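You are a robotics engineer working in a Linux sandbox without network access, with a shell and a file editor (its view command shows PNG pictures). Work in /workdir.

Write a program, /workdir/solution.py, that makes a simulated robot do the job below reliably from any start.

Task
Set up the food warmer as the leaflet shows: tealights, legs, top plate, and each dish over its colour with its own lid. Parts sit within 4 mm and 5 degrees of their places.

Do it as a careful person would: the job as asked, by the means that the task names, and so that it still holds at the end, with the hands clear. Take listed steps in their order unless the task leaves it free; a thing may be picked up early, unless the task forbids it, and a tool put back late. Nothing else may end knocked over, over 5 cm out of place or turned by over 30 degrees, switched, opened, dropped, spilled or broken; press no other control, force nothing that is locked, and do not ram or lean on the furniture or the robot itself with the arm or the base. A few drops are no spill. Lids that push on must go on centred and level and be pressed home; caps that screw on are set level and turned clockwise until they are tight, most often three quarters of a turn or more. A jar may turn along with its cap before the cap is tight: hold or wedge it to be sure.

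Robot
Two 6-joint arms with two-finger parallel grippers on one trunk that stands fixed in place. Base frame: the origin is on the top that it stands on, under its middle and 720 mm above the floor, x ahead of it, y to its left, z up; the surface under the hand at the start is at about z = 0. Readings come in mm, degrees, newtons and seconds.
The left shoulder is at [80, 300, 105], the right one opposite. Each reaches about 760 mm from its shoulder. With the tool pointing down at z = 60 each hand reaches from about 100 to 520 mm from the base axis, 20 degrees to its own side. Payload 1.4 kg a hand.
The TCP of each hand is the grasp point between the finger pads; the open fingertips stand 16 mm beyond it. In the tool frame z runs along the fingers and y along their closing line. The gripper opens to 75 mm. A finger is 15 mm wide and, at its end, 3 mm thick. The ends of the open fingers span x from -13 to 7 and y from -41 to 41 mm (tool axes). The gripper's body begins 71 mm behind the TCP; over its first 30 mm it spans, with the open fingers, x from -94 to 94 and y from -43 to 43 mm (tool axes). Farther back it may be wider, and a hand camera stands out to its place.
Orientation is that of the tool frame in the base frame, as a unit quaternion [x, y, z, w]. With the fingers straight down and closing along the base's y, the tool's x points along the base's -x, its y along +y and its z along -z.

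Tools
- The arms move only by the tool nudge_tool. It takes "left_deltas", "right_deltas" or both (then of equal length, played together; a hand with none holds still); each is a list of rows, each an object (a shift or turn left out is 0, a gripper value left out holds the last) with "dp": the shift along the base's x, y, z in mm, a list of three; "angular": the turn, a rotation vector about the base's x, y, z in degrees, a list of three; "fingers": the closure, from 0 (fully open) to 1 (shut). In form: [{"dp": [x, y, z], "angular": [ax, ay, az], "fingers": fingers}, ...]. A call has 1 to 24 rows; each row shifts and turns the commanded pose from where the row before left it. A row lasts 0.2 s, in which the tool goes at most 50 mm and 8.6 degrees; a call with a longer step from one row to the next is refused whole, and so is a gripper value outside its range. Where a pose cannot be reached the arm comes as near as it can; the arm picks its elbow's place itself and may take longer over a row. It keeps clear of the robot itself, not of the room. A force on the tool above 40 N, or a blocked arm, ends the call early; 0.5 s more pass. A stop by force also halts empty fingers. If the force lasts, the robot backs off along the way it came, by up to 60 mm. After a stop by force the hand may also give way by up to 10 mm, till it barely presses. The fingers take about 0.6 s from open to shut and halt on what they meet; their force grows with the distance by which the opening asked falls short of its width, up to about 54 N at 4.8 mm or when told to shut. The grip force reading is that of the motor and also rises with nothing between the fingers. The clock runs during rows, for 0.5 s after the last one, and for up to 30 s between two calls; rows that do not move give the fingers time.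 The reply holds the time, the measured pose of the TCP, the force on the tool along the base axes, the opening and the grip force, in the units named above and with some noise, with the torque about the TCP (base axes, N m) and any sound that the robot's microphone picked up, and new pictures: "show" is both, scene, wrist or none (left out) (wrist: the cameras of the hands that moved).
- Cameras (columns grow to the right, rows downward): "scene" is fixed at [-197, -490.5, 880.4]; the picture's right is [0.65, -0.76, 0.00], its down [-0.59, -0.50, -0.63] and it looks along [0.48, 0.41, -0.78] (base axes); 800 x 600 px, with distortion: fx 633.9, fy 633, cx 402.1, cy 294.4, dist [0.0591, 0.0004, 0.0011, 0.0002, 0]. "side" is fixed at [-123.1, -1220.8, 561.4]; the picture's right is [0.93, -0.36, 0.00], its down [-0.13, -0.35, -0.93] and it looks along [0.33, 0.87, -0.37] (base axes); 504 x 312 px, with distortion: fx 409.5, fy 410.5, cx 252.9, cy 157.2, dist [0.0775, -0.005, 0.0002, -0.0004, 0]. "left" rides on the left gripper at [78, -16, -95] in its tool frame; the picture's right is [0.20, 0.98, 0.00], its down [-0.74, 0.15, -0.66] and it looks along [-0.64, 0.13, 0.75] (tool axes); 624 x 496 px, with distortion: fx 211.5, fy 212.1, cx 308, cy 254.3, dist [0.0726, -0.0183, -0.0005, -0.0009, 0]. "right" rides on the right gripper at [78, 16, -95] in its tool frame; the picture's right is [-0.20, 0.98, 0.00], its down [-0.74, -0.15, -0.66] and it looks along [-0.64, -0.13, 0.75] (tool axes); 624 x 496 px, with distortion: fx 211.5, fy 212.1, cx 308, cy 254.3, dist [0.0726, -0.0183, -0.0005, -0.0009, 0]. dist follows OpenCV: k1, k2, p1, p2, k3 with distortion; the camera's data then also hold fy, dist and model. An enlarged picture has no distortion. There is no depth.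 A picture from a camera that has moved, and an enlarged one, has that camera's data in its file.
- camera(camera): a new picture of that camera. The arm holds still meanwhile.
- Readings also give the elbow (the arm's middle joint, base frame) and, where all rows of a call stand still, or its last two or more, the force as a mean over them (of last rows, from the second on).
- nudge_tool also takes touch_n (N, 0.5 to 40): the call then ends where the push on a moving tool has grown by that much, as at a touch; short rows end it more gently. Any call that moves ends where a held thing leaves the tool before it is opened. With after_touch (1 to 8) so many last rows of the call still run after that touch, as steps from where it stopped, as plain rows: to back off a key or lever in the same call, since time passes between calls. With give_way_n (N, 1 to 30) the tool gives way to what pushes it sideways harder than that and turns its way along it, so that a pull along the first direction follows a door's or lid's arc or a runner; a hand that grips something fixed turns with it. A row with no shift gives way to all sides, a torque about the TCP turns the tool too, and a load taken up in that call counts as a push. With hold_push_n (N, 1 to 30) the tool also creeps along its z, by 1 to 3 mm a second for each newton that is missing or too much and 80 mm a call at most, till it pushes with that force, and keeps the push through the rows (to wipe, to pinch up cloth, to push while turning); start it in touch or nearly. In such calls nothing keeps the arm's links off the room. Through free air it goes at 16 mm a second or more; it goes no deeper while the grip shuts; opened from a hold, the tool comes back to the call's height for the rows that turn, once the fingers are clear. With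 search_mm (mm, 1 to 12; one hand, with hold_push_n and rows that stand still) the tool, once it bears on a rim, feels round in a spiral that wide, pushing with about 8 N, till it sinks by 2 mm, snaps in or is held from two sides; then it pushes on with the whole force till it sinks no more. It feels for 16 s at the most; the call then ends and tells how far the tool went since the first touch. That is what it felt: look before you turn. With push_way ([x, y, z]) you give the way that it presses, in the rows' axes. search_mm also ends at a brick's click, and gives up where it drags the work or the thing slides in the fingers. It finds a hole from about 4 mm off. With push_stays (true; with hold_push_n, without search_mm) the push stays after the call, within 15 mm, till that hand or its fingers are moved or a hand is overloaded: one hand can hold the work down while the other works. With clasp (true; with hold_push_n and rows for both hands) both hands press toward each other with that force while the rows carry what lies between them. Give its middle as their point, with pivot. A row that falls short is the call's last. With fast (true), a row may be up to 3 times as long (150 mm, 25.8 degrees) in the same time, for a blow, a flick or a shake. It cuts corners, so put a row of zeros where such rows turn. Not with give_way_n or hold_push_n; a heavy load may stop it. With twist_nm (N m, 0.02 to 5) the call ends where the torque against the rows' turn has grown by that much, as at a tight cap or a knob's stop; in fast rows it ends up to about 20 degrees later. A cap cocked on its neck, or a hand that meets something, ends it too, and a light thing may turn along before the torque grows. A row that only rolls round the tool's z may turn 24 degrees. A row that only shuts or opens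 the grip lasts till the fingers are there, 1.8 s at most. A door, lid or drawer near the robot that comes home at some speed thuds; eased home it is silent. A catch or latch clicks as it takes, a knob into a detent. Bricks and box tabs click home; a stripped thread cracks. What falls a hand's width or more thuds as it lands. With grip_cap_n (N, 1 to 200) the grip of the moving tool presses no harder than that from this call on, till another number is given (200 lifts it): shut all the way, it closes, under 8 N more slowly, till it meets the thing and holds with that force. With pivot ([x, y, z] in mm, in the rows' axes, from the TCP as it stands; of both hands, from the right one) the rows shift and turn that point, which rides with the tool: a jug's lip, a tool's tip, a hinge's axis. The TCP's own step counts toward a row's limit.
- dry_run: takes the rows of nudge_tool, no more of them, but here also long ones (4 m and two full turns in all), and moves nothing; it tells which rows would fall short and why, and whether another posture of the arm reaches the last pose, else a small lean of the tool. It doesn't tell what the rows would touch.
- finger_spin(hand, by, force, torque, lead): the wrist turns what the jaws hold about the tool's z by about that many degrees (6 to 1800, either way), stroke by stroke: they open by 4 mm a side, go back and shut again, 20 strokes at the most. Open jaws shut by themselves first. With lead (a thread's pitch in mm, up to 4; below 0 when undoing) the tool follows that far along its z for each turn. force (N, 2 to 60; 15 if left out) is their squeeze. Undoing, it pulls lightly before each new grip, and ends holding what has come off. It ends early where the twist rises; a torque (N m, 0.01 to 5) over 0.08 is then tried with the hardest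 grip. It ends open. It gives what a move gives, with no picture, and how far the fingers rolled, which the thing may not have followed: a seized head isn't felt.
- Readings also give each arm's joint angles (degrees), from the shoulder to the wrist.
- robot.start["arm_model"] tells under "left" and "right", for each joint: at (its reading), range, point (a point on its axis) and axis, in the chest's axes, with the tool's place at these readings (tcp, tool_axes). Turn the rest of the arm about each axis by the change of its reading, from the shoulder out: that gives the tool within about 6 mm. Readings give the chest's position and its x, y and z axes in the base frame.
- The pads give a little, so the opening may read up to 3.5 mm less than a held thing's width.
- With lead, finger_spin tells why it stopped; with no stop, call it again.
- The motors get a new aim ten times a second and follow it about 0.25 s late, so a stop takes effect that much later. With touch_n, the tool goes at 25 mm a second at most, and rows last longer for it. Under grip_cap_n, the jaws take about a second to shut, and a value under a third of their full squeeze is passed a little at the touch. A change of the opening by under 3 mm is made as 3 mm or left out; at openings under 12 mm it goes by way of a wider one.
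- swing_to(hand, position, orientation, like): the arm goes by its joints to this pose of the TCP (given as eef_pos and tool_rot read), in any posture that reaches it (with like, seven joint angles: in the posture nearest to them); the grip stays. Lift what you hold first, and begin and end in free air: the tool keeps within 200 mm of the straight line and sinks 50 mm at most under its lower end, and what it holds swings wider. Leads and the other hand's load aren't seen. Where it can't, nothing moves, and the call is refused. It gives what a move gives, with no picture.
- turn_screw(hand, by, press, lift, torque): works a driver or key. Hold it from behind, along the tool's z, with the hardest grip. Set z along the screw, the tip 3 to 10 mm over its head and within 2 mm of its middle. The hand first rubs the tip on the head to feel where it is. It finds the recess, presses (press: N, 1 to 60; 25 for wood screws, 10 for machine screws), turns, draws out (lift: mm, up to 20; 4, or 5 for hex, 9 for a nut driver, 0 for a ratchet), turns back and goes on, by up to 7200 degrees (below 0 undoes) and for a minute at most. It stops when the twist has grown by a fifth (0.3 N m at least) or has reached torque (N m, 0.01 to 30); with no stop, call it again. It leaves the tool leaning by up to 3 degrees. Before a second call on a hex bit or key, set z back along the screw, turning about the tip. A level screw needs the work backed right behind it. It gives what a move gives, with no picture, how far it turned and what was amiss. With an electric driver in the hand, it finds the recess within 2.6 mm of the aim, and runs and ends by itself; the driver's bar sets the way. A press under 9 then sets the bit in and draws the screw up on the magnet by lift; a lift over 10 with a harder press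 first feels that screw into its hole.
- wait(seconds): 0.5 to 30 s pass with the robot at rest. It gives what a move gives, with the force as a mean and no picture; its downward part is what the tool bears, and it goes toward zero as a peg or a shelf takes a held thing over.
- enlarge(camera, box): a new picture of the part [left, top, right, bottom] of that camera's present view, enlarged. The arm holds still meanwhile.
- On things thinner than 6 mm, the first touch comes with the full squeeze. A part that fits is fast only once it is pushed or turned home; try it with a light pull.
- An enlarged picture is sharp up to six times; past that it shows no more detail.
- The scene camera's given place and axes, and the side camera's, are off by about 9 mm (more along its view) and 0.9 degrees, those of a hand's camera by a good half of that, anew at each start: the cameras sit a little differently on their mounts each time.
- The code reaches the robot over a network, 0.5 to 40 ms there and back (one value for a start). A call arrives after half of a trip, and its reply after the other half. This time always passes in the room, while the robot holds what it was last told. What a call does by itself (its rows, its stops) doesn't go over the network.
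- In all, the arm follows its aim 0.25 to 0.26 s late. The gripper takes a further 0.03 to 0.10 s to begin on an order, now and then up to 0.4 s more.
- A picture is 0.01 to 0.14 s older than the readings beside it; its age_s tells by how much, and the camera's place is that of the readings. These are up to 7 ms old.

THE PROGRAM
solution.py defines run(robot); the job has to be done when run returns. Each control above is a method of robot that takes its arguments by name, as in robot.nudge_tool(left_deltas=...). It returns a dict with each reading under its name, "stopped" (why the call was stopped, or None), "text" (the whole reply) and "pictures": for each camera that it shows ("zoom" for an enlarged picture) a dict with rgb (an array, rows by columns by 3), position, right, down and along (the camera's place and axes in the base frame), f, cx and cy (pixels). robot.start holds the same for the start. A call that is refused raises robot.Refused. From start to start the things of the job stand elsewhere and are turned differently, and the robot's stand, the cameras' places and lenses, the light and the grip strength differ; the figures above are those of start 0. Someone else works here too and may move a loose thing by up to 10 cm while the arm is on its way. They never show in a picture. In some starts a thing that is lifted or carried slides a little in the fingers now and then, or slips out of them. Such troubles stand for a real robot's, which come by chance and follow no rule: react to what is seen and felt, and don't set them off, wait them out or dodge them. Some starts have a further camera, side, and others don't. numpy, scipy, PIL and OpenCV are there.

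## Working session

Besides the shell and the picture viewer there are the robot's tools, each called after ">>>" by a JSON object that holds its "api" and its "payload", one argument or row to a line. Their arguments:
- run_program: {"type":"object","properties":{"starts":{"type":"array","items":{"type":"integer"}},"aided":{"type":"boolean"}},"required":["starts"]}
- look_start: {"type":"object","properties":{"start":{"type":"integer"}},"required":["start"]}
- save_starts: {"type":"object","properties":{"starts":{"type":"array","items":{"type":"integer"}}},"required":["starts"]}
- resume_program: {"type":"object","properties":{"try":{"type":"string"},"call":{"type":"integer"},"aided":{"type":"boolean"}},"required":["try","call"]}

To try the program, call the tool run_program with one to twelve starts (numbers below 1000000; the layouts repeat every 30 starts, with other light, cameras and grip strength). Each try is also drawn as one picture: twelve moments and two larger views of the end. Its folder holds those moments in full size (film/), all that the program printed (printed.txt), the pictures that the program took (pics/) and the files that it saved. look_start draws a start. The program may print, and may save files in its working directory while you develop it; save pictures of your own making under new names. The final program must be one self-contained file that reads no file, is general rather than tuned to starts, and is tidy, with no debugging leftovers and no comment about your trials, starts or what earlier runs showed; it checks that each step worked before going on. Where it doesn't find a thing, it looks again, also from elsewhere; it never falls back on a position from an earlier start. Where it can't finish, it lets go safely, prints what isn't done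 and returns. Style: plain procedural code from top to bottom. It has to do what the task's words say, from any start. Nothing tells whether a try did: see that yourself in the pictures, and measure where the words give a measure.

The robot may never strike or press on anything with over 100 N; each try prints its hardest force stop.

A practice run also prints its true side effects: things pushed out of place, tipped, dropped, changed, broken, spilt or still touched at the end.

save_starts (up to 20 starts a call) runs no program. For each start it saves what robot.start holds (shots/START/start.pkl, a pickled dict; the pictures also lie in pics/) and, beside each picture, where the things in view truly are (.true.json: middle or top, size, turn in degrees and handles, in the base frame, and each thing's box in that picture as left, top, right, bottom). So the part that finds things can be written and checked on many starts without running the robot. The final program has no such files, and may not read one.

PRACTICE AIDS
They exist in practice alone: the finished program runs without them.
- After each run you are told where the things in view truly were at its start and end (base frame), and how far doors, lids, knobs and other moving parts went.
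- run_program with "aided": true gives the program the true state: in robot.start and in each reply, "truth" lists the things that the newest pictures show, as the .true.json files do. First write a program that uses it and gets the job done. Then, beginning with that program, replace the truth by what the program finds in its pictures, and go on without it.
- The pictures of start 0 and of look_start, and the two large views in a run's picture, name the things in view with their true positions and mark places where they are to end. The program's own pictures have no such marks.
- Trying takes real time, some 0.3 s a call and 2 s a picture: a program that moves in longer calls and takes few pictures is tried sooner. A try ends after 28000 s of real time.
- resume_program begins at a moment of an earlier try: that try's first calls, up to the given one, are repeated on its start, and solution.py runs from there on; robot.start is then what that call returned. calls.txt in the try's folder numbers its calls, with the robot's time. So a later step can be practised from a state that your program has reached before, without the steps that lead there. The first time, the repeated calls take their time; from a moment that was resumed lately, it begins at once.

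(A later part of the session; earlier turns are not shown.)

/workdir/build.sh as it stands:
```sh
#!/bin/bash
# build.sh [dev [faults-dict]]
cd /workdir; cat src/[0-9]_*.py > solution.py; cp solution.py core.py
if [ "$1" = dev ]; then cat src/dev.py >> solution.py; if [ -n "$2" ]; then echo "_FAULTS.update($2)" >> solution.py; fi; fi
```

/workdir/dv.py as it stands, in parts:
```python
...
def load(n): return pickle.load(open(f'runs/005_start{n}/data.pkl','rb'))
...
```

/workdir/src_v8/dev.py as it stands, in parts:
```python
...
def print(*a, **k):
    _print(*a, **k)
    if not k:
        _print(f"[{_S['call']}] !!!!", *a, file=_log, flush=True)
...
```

```bash
cd /workdir; cat src/6_job.py
```

```text
# ---------------------------------------------------------------------------------------------------- choosing grips

# How each part is held: the openings that may read on it, the opening that passes over it, how far beside its middle,
# how far the fingers may be canted toward that side, how high above its foot their tips end, the point of the tool
# that meets it, and the squeeze. Last, how far above its seat it first meets what guides it.
GRIP_KEYS = ("spans", "open", "beside", "cants", "tips", "pad", "force", "guided")
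GRIPS = {kind: dict(zip(GRIP_KEYS, row)) for kind, *row in (
    ("tealight", (33, 42), 52, (0,), (0,), 8, (0, 0, 10), 14, 5),
    ("leg", (3, 18), 32, (0,), (0,), 34, (0, 0, 0), 30, 12),
    ("plate", (4, 13), 36, HANDLES, range(-18, 19, 6), 20, (0, 0, 0), 200, 15),
    ("dish", (6, 18), 28, (39.6, -39.6), (-7,), 24, (-5, 0, 3), 30, 34),
    ("lid", (16, 25), 40, (0,), (0,), 24, (0, 0, 3), 22, 8))}
# Where a part that has fallen over can be held: the point between the pads, and the closing line's angle from y.
# A leg that lies flat offers only its pins.
HOLDS = {"tealight": [((0, 0, 8), 0)],
         "leg": [((25, 0, 55), 0), ((-25, 0, 55), 0), ((36, 0, 85), 90), ((-36, 0, 85), 90)]}
HOVER = 6
# A tealight's ring is a close fit. One edge is dipped in and set on the floor, and the other then follows it.
DIP = pose((0, 0, 4), turn((0, -11, 0)))
LIFT_OFF = 20
# The heights at which an arm's own column narrows, and its radius below and above them.
COLUMN = (135, 150), (62, 42)


def grips_on(kind):
    """Leans, and for each the tool's pose in the part's frame."""
    grip = GRIPS[kind]
    for lean, cant, beside in product(range(0, 33, 4), grip["cants"], grip["beside"]):
        rotation = turn((cant * np.sign(beside), 0, 0)) @ turn((0, -lean, 0)) @ DOWN
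        lowest = min((rotation @ (x, 0, FINGERTIP))[2] for x in FINGER[-1][1:3])
        place = (0, beside) - rotation[:2] @ grip["pad"]
        yield np.hypot(lean, cant - np.mean(grip["cants"])), pose((*place, grip["tips"] - lowest), rotation)


def spins_of(kind):
    return spun(np.arange(0, 360, 6 if kind in ROUND else 180))


def entry_of(kind):
    return DIP if kind == "tealight" else np.eye(4)


def stance(thing, T):
    """The pose that the hand goes by: upright, unless the thing is too far askew for the fingers to right it."""
    return levelled(T) if tilt_of(T) < (15 if thing["kind"] == "tealight" else 4) else T


def is_level(thing):
    return tilt_of(thing["T"]) < (2.5 if thing["kind"] == "tealight" else 4)


def approach_height(kind):
    """How far above its grip the hand is clear of the part, and of a lid or dish that someone has put beside it."""
    return max(block[-1] for block in BLOCKS[kind] + BLOCKS["lid"]) - GRIPS[kind]["tips"] + 10


def merit(job, arm, thing, tools, climb, margin=0):
    """How well each tool pose suits the arm, there and that much higher: reach, room and an easy wrist."""
    spare = np.minimum(spare_at(arm, tools), spare_at(arm, raised(tools, climb)))
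    heading = np.degrees(np.arctan2(-tools[:, 1, 0], -tools[:, 0, 0]))
    roll = np.abs((heading - azimuth(arm, tools) + 180) % 360 - 180)
    able = (spare > -margin / 2) & (roll < 105 + margin) & (tools[:, 1, 3] * arm["outward"] > 105 - abs(arm["foot"][1]))
    room = np.zeros(len(tools))
    if able.any():
        fingers, rest = hand_points(arm, GRIPS[thing["kind"]]["open"])
        fingers, rest = apply(tools[able], fingers), apply(tools[able], rest)
        off_column = norm(rest[..., :2] - arm["foot"], axis=-1) - np.interp(rest[..., 2], *COLUMN)
        room[able] = np.min([2 * room_around(job, known(job, thing), fingers, floors=False),
                             room_around(job, known(job, thing), rest), off_column.min(axis=-1)], axis=0)
    ease = np.minimum(room, 8) + np.minimum(room, 25) / 8 + np.minimum(spare, 8) - (roll / 35) ** 2
    return np.where(able & (room > 3 - margin), ease - 6 * np.maximum(2.5 - spare, 0), -np.inf)


def merit_of_taking(job, arm, thing, tools, climb):
    """The merit of tool poses for taking the thing up as it lies now. Grips like those that failed count less."""
    fingers = apply(tools, hand_points(arm, GRIPS[thing["kind"]]["open"])[0])
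    afloat = np.minimum(room_around(job, known(job, thing, job["board"]), fingers),
                        fingers[..., 2].min(axis=-1) - foot_of(thing, thing["T"])) > 1
    failures = sum(norm((tools - failed) / (1, 1, 1, 70), axis=(1, 2)) < 0.65 for failed in thing["failed_grips"])
    return np.where(afloat, merit(job, arm, thing, tools, climb) - 10 * failures, -np.inf)


def best_grip(job, side, thing, start, seat):
    """The merit and the pose on the thing of the hand's best grip for taking it from start to seat."""
    arm, kind = job["arms"][side], thing["kind"]
    climb = max(LIFT_OFF, (seat[2, 3] - start[2, 3] + 32) * (kind == "plate"))
    lean_cost = 0.4 if seat[2, 3] < BOARD_TOP + 5 else 0.6
    best = (-np.inf, None)
    for lean, grip in grips_on(kind):
        options = spins_of(kind) @ grip
        tools = stance(thing, start) @ options
        taking = (merit_of_taking if start is thing["T"] else merit)(job, arm, thing, tools, climb)
        setting = merit(job, arm, thing, seat @ spins_of(kind) @ entry_of(kind) @ grip, GRIPS[kind]["guided"] + 14)
        total = taking + (setting if kind == "plate" else setting.max()) - lean_cost * lean
        if total.max() > best[0]:
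            best = (total.max(), options[total.argmax()])
    return best


def odd_grips(job, arm, thing):
    """The grips that the hand can take on a fallen thing, at any angle round a closing line, with their merits."""
    kind = thing["kind"]
    rolls = pose(rotation=turn(np.outer(np.arange(0, 360, 6), (0, 1, 0))))
    tools = np.array([thing["T"] @ spin @ upright(*place, angle) @ rolls
                      for place, angle in HOLDS[kind] for spin in spins_of(kind)]).reshape(-1, 4, 4)
    tools = tools[(tools[:, 2, 2] < -0.4) & (np.abs(tools[:, 2, 1]) < (0.15 if kind in ROUND else 0.7))]
    hand = np.vstack(hand_points(arm, GRIPS[kind]["open"]))
    tips = apply(tools, hand)[..., 2].min(axis=-1)
    pads = np.maximum((foot_of(thing, thing["T"]) + 1.5 - tips) / -tools[:, 2, 2], GRIPS[kind]["pad"][2])
    tools = tools @ pose(np.outer(pads, DOWNWARD))
    grips = inv(thing["T"]) @ tools
    apart = np.maximum(*gaps_to_blocks([dict(thing, T=np.eye(4))], apply(grips, hand))).min(axis=(0, 2))
    worths = merit_of_taking(job, arm, thing, tools, LIFT_OFF)
    return [(worths[i], grips[i]) for i in np.flatnonzero((worths > -np.inf) & (pads < FINGERTIP - 1) & (apart > 0.5))]


def best_odd_move(job, thing, goals):
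    """The best way to bring a fallen thing into one of these poses: merit, hand, grip and pose."""
    best = (-np.inf, None, None, None)
    for side, arm in job["arms"].items():
        for taking, grip in odd_grips(job, arm, thing) if len(goals) else []:
            setting = merit(job, arm, thing, np.array(goals) @ grip, LIFT_OFF)
            if taking + setting.max() - 10 > best[0]:
                best = (taking + setting.max() - 10, side, grip, goals[setting.argmax()])
    return best


def way_to_stand_up(job, thing):
    """A move that stands a fallen thing upright on the board, or else lays it so that the next move can."""
    goals = [T for spot in free_spots(job, thing)[:3] for T in spot @ spun(np.arange(0, 360, 15))]
    move = best_odd_move(job, thing, goals)
    if move[0] > 5:
        return move
    fallen, halfway = thing["T"], []
    lying = pose(rotation=turn((90, 0, 0) if abs(fallen[2, 1]) > abs(fallen[2, 0]) else (0, 90, 0)))
    lying = raised(lying @ pose(-thing["shape"]["middle"]), -foot_of(thing, lying @ pose(-thing["shape"]["middle"])))
    for T in goals[:48:2]:
        thing["T"] = T @ lying
        halfway += [thing["T"]] * int(best_odd_move(job, thing, goals)[0] > 10)
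    thing["T"] = fallen
    return max(move, best_odd_move(job, thing, halfway + [T @ spun(180) for T in halfway]), key=lambda way: way[0])


def free_spots(job, thing, near=None):
    """Places on the bare board where the thing can stand, the best first: near that point, or else near both hands."""
    if thing["kind"] == "plate":
        return [keep_heading(thing, thing["home"])]
    board = job["board"]["T"]
    points = apply(board, np.mgrid[-160:161:10, -460:461:10, 0:1].reshape(3, -1).T)
    homes = [dict(other, T=other["home"]) for other in known(job) if other["kind"] in ("leg", "plate")]
    room = gaps_to_blocks(known(job, thing, job["board"]) + homes, points)[0].min(axis=0)
    room = np.minimum(room, 15 - distance_to_rectangle(*apply(inv(board), points).T[:2], *BOARD_HALF))
    room -= np.abs(thing["shape"]["points"][:, :2]).max()
    centres = [arm["foot"] for arm in job["arms"].values()] if near is None else [near]
    reach = np.max([norm(points[:, :2] - centre, axis=1) for centre in centres], axis=0)
    spots = []
    for i in np.argsort(reach - 2 * np.minimum(room, 45)):
        if room[i] > 8 and len(spots) < 5 and all(norm(points[i] - spot[:3, 3]) > 25 for spot in spots):
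            spots.append(upright(*points[i], 90))
    return spots


def plan(job, thing):
    """The thing's next move, if there is one: the thing, the grips, and a spot if no hand can bring it all the way."""
    seat = seat_of(job, thing)
    direct = {side: best_grip(job, side, thing, thing["T"], seat) for side in SIDES}
    if thing["kind"] == "plate":
        grips = {side: grip for side, (worth, grip) in direct.items() if worth > -np.inf}
        return (thing, grips, None) if len(grips) == 2 else None
    side = max(SIDES, key=lambda name: direct[name][0])
    options = [(direct[side][0], side, direct[side][1], None)]
    for spot in free_spots(job, thing) if direct[side][0] < 29 else []:
        onward = max(best_grip(job, side, thing, spot, seat)[0] for side in SIDES)
        for side in SIDES if onward > -np.inf else []:
            worth, grip = best_grip(job, side, thing, thing["T"], spot)
            options.append((min(worth, onward) - 3, side, grip, spot))
    if thing["kind"] in HOLDS and tilt_of(thing["T"]) > 15:
        options.append(way_to_stand_up(job, thing))
    worth, side, grip, spot = max(options, key=lambda option: option[0])
    return (thing, {side: grip}, spot) if worth > -np.inf else None


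def clearing_move(job, thing):
    """A move that takes away a loose part which keeps the hands from the thing, at best to where it first stood."""
    loose = [other for other in known(job, thing) if other["kind"] in ROUND and not other["placed"]]
    for other in sorted(loose, key=lambda other: -norm(other["T"][:2, 3] - other["home"][:2, 3])):
        for spot in free_spots(job, other, other["home"][:2, 3]):
            cleared_job = dict(job, things=known(job, other) + [dict(other, T=spot)])
            worth, grip, side = max(((*best_grip(job, side, other, other["T"], spot), side) for side in SIDES),
                                    key=lambda option: option[0])
            if worth > -np.inf and norm(spot[:2, 3] - other["T"][:2, 3]) > 20 and plan(cleared_job, thing):
                return other, {side: grip}, spot
    raise RuntimeError(f"no hand can get at the {thing['name']}")


# ---------------------------------------------------------------------------------------------------- the job

def seat_of(job, thing):
    """Where the thing belongs: on what bears it as that now stands, and within its play nearest to its true place."""
    if thing["kind"] == "plate":
        a, b = (apply(leg["T"], (0, 0, LEG_HEIGHT)) for leg in thing["rests_on"])
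        seat = keep_heading(thing, upright(*(a + b) / 2, np.degrees(np.arctan2(b[0] - a[0], a[1] - b[1]))))
    else:
        support = levelled(thing["rests_on"][0]["T"])
        seat = (keep_heading(job["base"], support) if thing["kind"] == "dish" else support) @ pose(thing["offset"])
    pull = (apply(job["base"]["T"], (0, thing["along"], 0)) - seat[:3, 3]) * (1, 1, 0)
    return pose(pull * 1.4 / max(norm(pull), 2)) @ seat


def is_seated(thing, seat):
    """A dish that hangs level at the right height can only be in its hole."""
    miss = gap(keep_heading(thing, seat), thing["T"])
    centred = norm(miss[:2]) < (8 if thing["kind"] == "dish" else 3.2)
    aligned = is_level(thing) if thing["kind"] in ROUND else norm(miss[3:]) < 4
    return thing["seen"] and centred and abs(miss[2]) < 2.5 and aligned


def hands_for(job, thing, T):
    """The poses of the hands that hold the thing, for it to be at T."""
    return {side: T @ inv(job["arms"][side]["in_hand"]) for side in holders(job, thing)}


def rise(job, sides, height):
    glide(job, {side: raised(tool_of(job["arms"][side]), height) for side in sides}, 6)


def take_hold(job, thing, sides):
    """Shuts the fingers on the thing, and opens them again if they don't meet it."""
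    grip, arms = GRIPS[thing["kind"]], [job["arms"][side] for side in sides]
    set_fingers(job, sides, 0, grip["force"])
    if not all(grip["spans"][0] < arm["opening"] < grip["spans"][1] for arm in arms):
        set_fingers(job, sides, grip["open"])
        rise(job, sides, LIFT_OFF)
        raise RuntimeError(f"the fingers missed the {thing['name']}")
    for arm in arms:
        if thing["kind"] in ROUND:
            thing["T"] = thing["T"] @ spun(yaw_of(inv(thing["T"]) @ tool_of(arm)) + 180)
        arm.update(held=thing, in_hand=inv(tool_of(arm)) @ thing["T"], span=arm["opening"])


def pick(job, thing, grips):
    """Takes the thing with those grips and lifts it off."""
    kind = thing["kind"]
    park(job, [side for side in SIDES if side not in grips or len(grips) > 1])
    set_fingers(job, grips, GRIPS[kind]["open"])

    def hands(height):
        T = stance(thing, thing["T"])
        return {side: T @ pose(-height * (DOWNWARD if grip[2, 2] < -0.78 else grip[:3, 2])) @ grip
                for side, grip in grips.items()}

    expected = thing["T"]
    thing["failed_grips"] += hands(0).values()
    for side, goal in hands(approach_height(kind)).items():
        travel(job, {side: goal})
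    if tilt_of(thing["T"]) < 0.3:
        look(job, grips, [thing])
    else:
        look(job, grips, loose=thing)
    change = gap(thing["T"], expected)
    if norm(change[:3]) > 8 or norm(change[3:]) > 8:
        raise RuntimeError(f"the {thing['name']} has been moved")
    worths = [merit(job, job["arms"][side], thing, goal[None], 0, margin=3)[0] for side, goal in hands(0).items()]
    if (min(worths) == -np.inf or not all(other["seen"] for other in known(job))) and heeded(thing):
        raise RuntimeError(f"something has been moved near the {thing['name']}")
    if is_seated(thing, seat_of(job, thing)):
        return
    settle(job, hands(approach_height(kind) - 6), 1.5)
    settle(job, hands(0), 0.9)
    take_hold(job, thing, grips)
    thing["failed_grips"] = []
    rise(job, grips, LIFT_OFF)
    if not sits_firmly(job, thing, [], 6):
        lay_down(job, thing)
        raise RuntimeError(f"the {thing['name']} slid in the fingers and has been put back")


def heeded(thing):
    """Counts an alarm about the thing. If these keep recurring, the pictures mislead and the work goes on."""
    thing["alarms"] += 1
    return thing["alarms"] <= 3


def sits_firmly(job, thing, supports, slide=np.inf):
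    """Looks at the held thing, and tells whether it still shows and has slid no more than that toward the tips."""
    arms = [job["arms"][side] for side in holders(job, thing)]
    before = [arm["in_hand"] for arm in arms]
    look(job, holders(job, thing), supports)
    slid = max((arm["in_hand"] @ inv(T))[2, 3] for arm, T in zip(arms, before))
    if (slid > slide or not thing["seen"]) and heeded(thing):
        return False
    thing["seen"] = True
    return True


def let_go(job, thing):
    """Opens the fingers and takes the hands up clear of the thing."""
    sides = holders(job, thing)
    for side in sides:
        job["arms"][side]["held"] = None
    set_fingers(job, sides, GRIPS[thing["kind"]]["open"])
    rise(job, sides, min(approach_height(thing["kind"]), 45))


def best_spin(job, thing, seat, climb, entry=np.eye(4)):
    """Of the turns in which the held thing fits its seat, the one that suits the hand best."""
    if thing["kind"] == "plate":
        return np.eye(4)
    arm, spins = job["arms"][holders(job, thing)[0]], spins_of(thing["kind"])
    worth = merit(job, arm, thing, seat @ spins @ entry @ inv(arm["in_hand"]), climb, margin=3)
    if worth.max() == -np.inf:
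        raise RuntimeError(f"the {thing['name']} can't be set down as it is held")
    return spins[worth.argmax()]


def lead_of(arm):
    """A dish drifts toward the hand's camera and away from the fingers as it drops in. This makes up for that."""
    beside = np.sign(inv(arm["in_hand"])[1, 3])
    return pose((1.1 - 0.6 * beside * arm["outward"], 0.6 * beside + 0.9 * arm["outward"], 0))


def release_height(arm):
    """How far above its seat the held dish still is when the finger that is outside its rim meets the plate."""
    fingers = apply(inv(arm["in_hand"]), hand_points(arm, arm["opening"])[0])
    return np.clip(DISH_UNDER_RIM - fingers[:, 2].min(), 0, 12)


def put_down(job, thing, spot=None):
    """Brings the held thing to its seat, or to a spot on the board, lowers it in, and lets go.

    If it stops short, it is tried a little to either side. If it stops short even so, though it is well within its
    guides, it has slid down in the fingers.
    """
    kind, sides = thing["kind"], holders(job, thing)
    guided = GRIPS[kind]["guided"] if spot is None else 12
    in_sight = thing["rests_on"] if spot is None and kind != "plate" else []
    dips, hangs = (spot is None and kind == name for name in ("tealight", "dish"))
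    entry = DIP if dips else lead_of(job["arms"][sides[0]]) if hangs else np.eye(4)
    spin = best_spin(job, thing, seat_of(job, thing) if spot is None else spot, guided + HOVER, entry)

    def seat():
        return (seat_of(job, thing) if spot is None else spot) @ spin

    def over_seat(height, aside=0):
        return hands_for(job, thing, raised(seat() @ pose((aside, 0, 0)) @ entry, height))

    strict, lenient = 8 if hangs or spot is not None else 2.8, np.clip(guided - 3, 2.8, 9)
    travel(job, over_seat(guided + HOVER + 2), stay_clear=True)
    for aside, tolerance in [(aside, strict) for aside in (0, 2.2, -2.2, 4.5, -4.5)] + [(0, lenient)] * 2:
        for _ in range(5):
            if not sits_firmly(job, thing, in_sight):
                raise RuntimeError(f"the {thing['name']} has shifted in the fingers")
            miss = gap(raised(seat() @ entry, guided + HOVER), thing["T"])
            if norm(miss * (1, 1, 0.3, 0.6, 0.6, 0.6)) < 2.5:
                break
            if norm(miss[:2]) > 12:
                travel(job, over_seat(guided + HOVER + 2), stay_clear=True)
            settle(job, over_seat(guided + HOVER), 1.2)
        settle(job, over_seat(guided + 2, aside))
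        release = release_height(job["arms"][sides[0]]) if hangs else 0
        if not hangs or push_along(job, over_seat(release + 12, aside), DOWNWARD, 5, 8) < 3:
            if push_along(job, over_seat(release, aside), DOWNWARD, 2, 0 if dips else guided) < tolerance:
                break
        glide(job, over_seat(guided + HOVER), 6)
        accept_lag(job, sides)
    else:
        raise RuntimeError(f"the {thing['name']} won't go in")
    let_go(job, thing)
    thing["T"] = shifted(seat(), gap(thing["T"], seat()) * (1, 1, 0, 0, 0, 1) * (not dips))
    look(job, sides, in_sight, loose=thing)
    if abs(thing["T"][2, 3] - seat()[2, 3]) < 2.5 and is_level(thing):
        thing["T"] = upright(*thing["T"][:2, 3], seat()[2, 3], yaw_of(thing["T"]))


def attempt(job, step, *arguments):
    """Takes a step, and says so if it goes wrong. Tells whether it went well."""
    try:
        step(job, *arguments)
    except (RuntimeError, ValueError, job["robot"].Refused) as trouble:
        print(f"Setback: {trouble}.")
        return False
    return True


def regain(job, plate):
    """Takes hold again of the handle that one hand has lost, and lifts the plate level about the other."""
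    arms = job["arms"]
    keeper, free = sorted(SIDES, key=lambda side: arms[side]["held"] is None)
    grips = {side: inv(arm["in_hand"]) for side, arm in arms.items()}
    level = carried_pose(job, plate) @ grips[free]

    def over_handle(height):
        look(job, SIDES)
        goal = pose(apply(plate["T"], grips[free][:3, 3]) + (0, 0, height), level[:3, :3])
        if not plate["seen"] or merit(job, arms[free], plate, goal[None], 0)[0] == -np.inf:
            raise RuntimeError("the lost handle is out of sight or out of reach")
        return {free: goal}

    set_fingers(job, [free], GRIPS["plate"]["open"])
    accept_lag(job, SIDES)
    settle(job, over_handle(approach_height("plate")), 1.5)
    settle(job, over_handle(0), 0.9)
    take_hold(job, plate, [free])
    hinge, low = tool_of(arms[keeper])[:3, 3], tool_of(arms[free])[:3, 3]
    spokes = np.linspace(low, (*low[:2], hinge[2]), 12) - hinge
    spokes *= norm(low - hinge) / norm(spokes, axis=1, keepdims=True)
    glide(job, {free: pose(hinge + spokes, level[:3, :3])}, 6)
    accept_lag(job, SIDES)
    for side, arm in arms.items():
        arm["in_hand"] = inv(grips[side])
    look(job, SIDES)


def lay_down(job, thing, spot=None):
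    """Lowers the held thing, at the spot or where it is, until something bears it, and lets go."""
    if spot is not None:
        travel(job, hands_for(job, thing, raised(spot @ best_spin(job, thing, spot, LIFT_OFF), 20)), stay_clear=True)
    sides = holders(job, thing)
    push_along(job, hands_for(job, thing, raised(thing["T"], -foot_of(thing, thing["T"]))), DOWNWARD, 3, 0)
    let_go(job, thing)
    look(job, sides, loose=thing)


def set_aside(job, thing):
    """Frees the hands of the thing if they still hold it: the plate is saved if it can be, the rest is put back.

    Whatever should have borne it is then in doubt.
    """
    hands = 2 if thing["kind"] == "plate" else 1
    if 0 < len(holders(job, thing)) < hands and attempt(job, regain, thing):
        attempt(job, put_down, thing)
    if holders(job, thing):
        for spot in free_spots(job, thing):
            if len(holders(job, thing)) == hands:
                attempt(job, put_down if thing["seen"] else lay_down, thing, spot)
        for step in (lay_down, let_go):
            if holders(job, thing):
                attempt(job, step, thing)
        for support in thing["rests_on"]:
            support["seen"] = support["placed"] = False


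def move_on(job, thing):
    """Finds what is lost, and brings the thing to its seat or nearer to the hand that can."""
    if not all(other["seen"] for other in known(job)):
        search(job)
        for other in known(job, thing):
            other["seen"] = True
        if not thing["seen"]:
            raise RuntimeError(f"the {thing['name']} is nowhere to be seen")
        return
    covered = any(other["placed"] and (thing in other["rests_on"] or thing["kind"] == "tealight")
                  for other in known(job) if other["kind"] in ("plate", "dish", "lid"))
    if not covered and not is_seated(thing, seat_of(job, thing)):
        load, grips, spot = plan(job, thing) or clearing_move(job, thing)
        pick(job, load, grips)
        if holders(job, load):
            put_down(job, load, spot)
    thing["placed"] = covered or is_seated(thing, seat_of(job, thing))


def assign_places(job):
    """Notes for each part what bears it and where, and returns the parts in the leaflet's order."""
    def every(kind):
        return [thing for thing in job["things"] if thing["kind"] == kind]

    base, plate = job["base"], every("plate")[0]
    order = []
    for kind, places in (("tealight", BAYS), ("leg", SLOTS)):
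        from_the_right = sorted(places, key=lambda y: apply(base["T"], (0, y, 0))[1])
        for thing, y in zip(sorted(every(kind), key=lambda thing: thing["T"][1, 3]), from_the_right):
            thing.update(rests_on=[base], along=y, offset=(0, y, BASE_TOP))
            order.append(thing)
    plate.update(rests_on=every("leg"), along=0)
    dishes, lids = [], []
    for colour, y in zip(base["colour"], BAYS):
        dish, lid = (next(thing for thing in every(kind) if thing["colour"] == colour) for kind in ("dish", "lid"))
        dish.update(rests_on=[plate], along=y, offset=(0, y, PLATE_THICKNESS - DISH_UNDER_RIM))
        lid.update(rests_on=[dish], along=y, offset=(0, 0, DISH_HEIGHT - LID_SKIRT))
        dishes.append(dish)
        lids.append(lid)
    return order + [plate] + dishes + lids


def build(job):
    """Always works on the first part that isn't in its place, until none is left or one has had too many tries."""
    order, tries = assign_places(job), []
    while thing := next((part for part in order if not part["placed"]), None):
        tries.append(thing["name"])
        if tries.count(thing["name"]) > 12:
            raise RuntimeError(f"giving up on the {thing['name']}")
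        attempt(job, move_on, thing)
        for part in order:
            set_aside(job, part)
        if all(part["placed"] for part in order):
            attempt(job, search)


def new_job(robot):
    things = [new_thing(kind, kind) for kind in ("board", "base", "plate")]
    things += [new_thing(f"{colour} {kind}", kind, colour) for kind in ("dish", "lid") for colour in COLOURS]
    things += [new_thing(f"leg {n}", "leg") for n in (1, 2)]
    things += [new_thing(f"tealight {n}", "tealight") for n in (1, 2, 3)]
    return {"robot": robot, "arms": {side: new_arm(robot.start, side) for side in SIDES},
            "things": things, "board": things[0], "base": things[1]}


def run(robot):
    job = new_job(robot)
    if attempt(job, survey):
        attempt(job, build)
    for side in SIDES:
        attempt(job, park, [side])
    parts = job["things"][2:]
    undone = [part["name"] for part in parts if not (part["placed"] and is_seated(part, seat_of(job, part)))]
    print("Not in place: " + ", ".join(undone) if undone else "The food warmer is set up.")
```

```bash
cd /workdir; python3 - <<'E'
import pickle,glob
fs=sorted(glob.glob('runs/031_start89/states/*truth.pk'))
print(fs)
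T=pickle.load(open(fs[-1],'rb'))
print(len(T))
last={}
for i,x in enumerate(T):
    for a in (x.get('things') if isinstance(x,dict) else x) or []:
        if 'tealight' in a['name'] or 'candle' in a['name']:
            last[a['name']]=(i,a['centre'])
print(last)
E
```

```text
['runs/031_start89/states/0537_truth.pk', 'runs/031_start89/states/0662_truth.pk']
9
{'tealight': (8, [240.0, -92.0, 30.0])}
```

View /workdir/runs/031_start89/film.png

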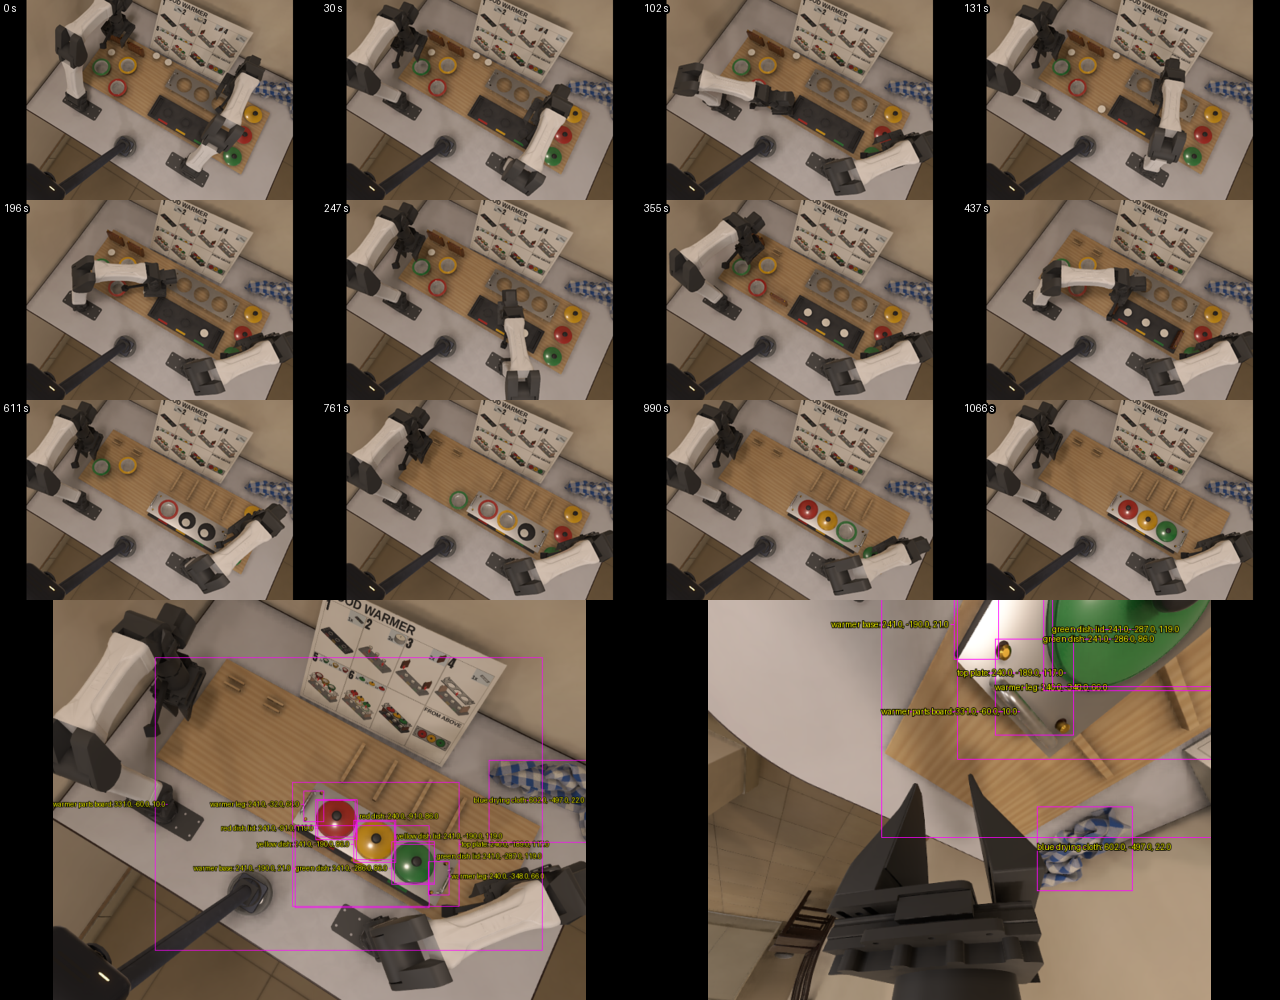

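```bash
cd /workdir; ./build.sh; python3 -c "import solution"; wc -l solution.py; grep -n "open(\|pickle\|truth\|_FAULT" solution.py
```

```text
1806 solution.py
```

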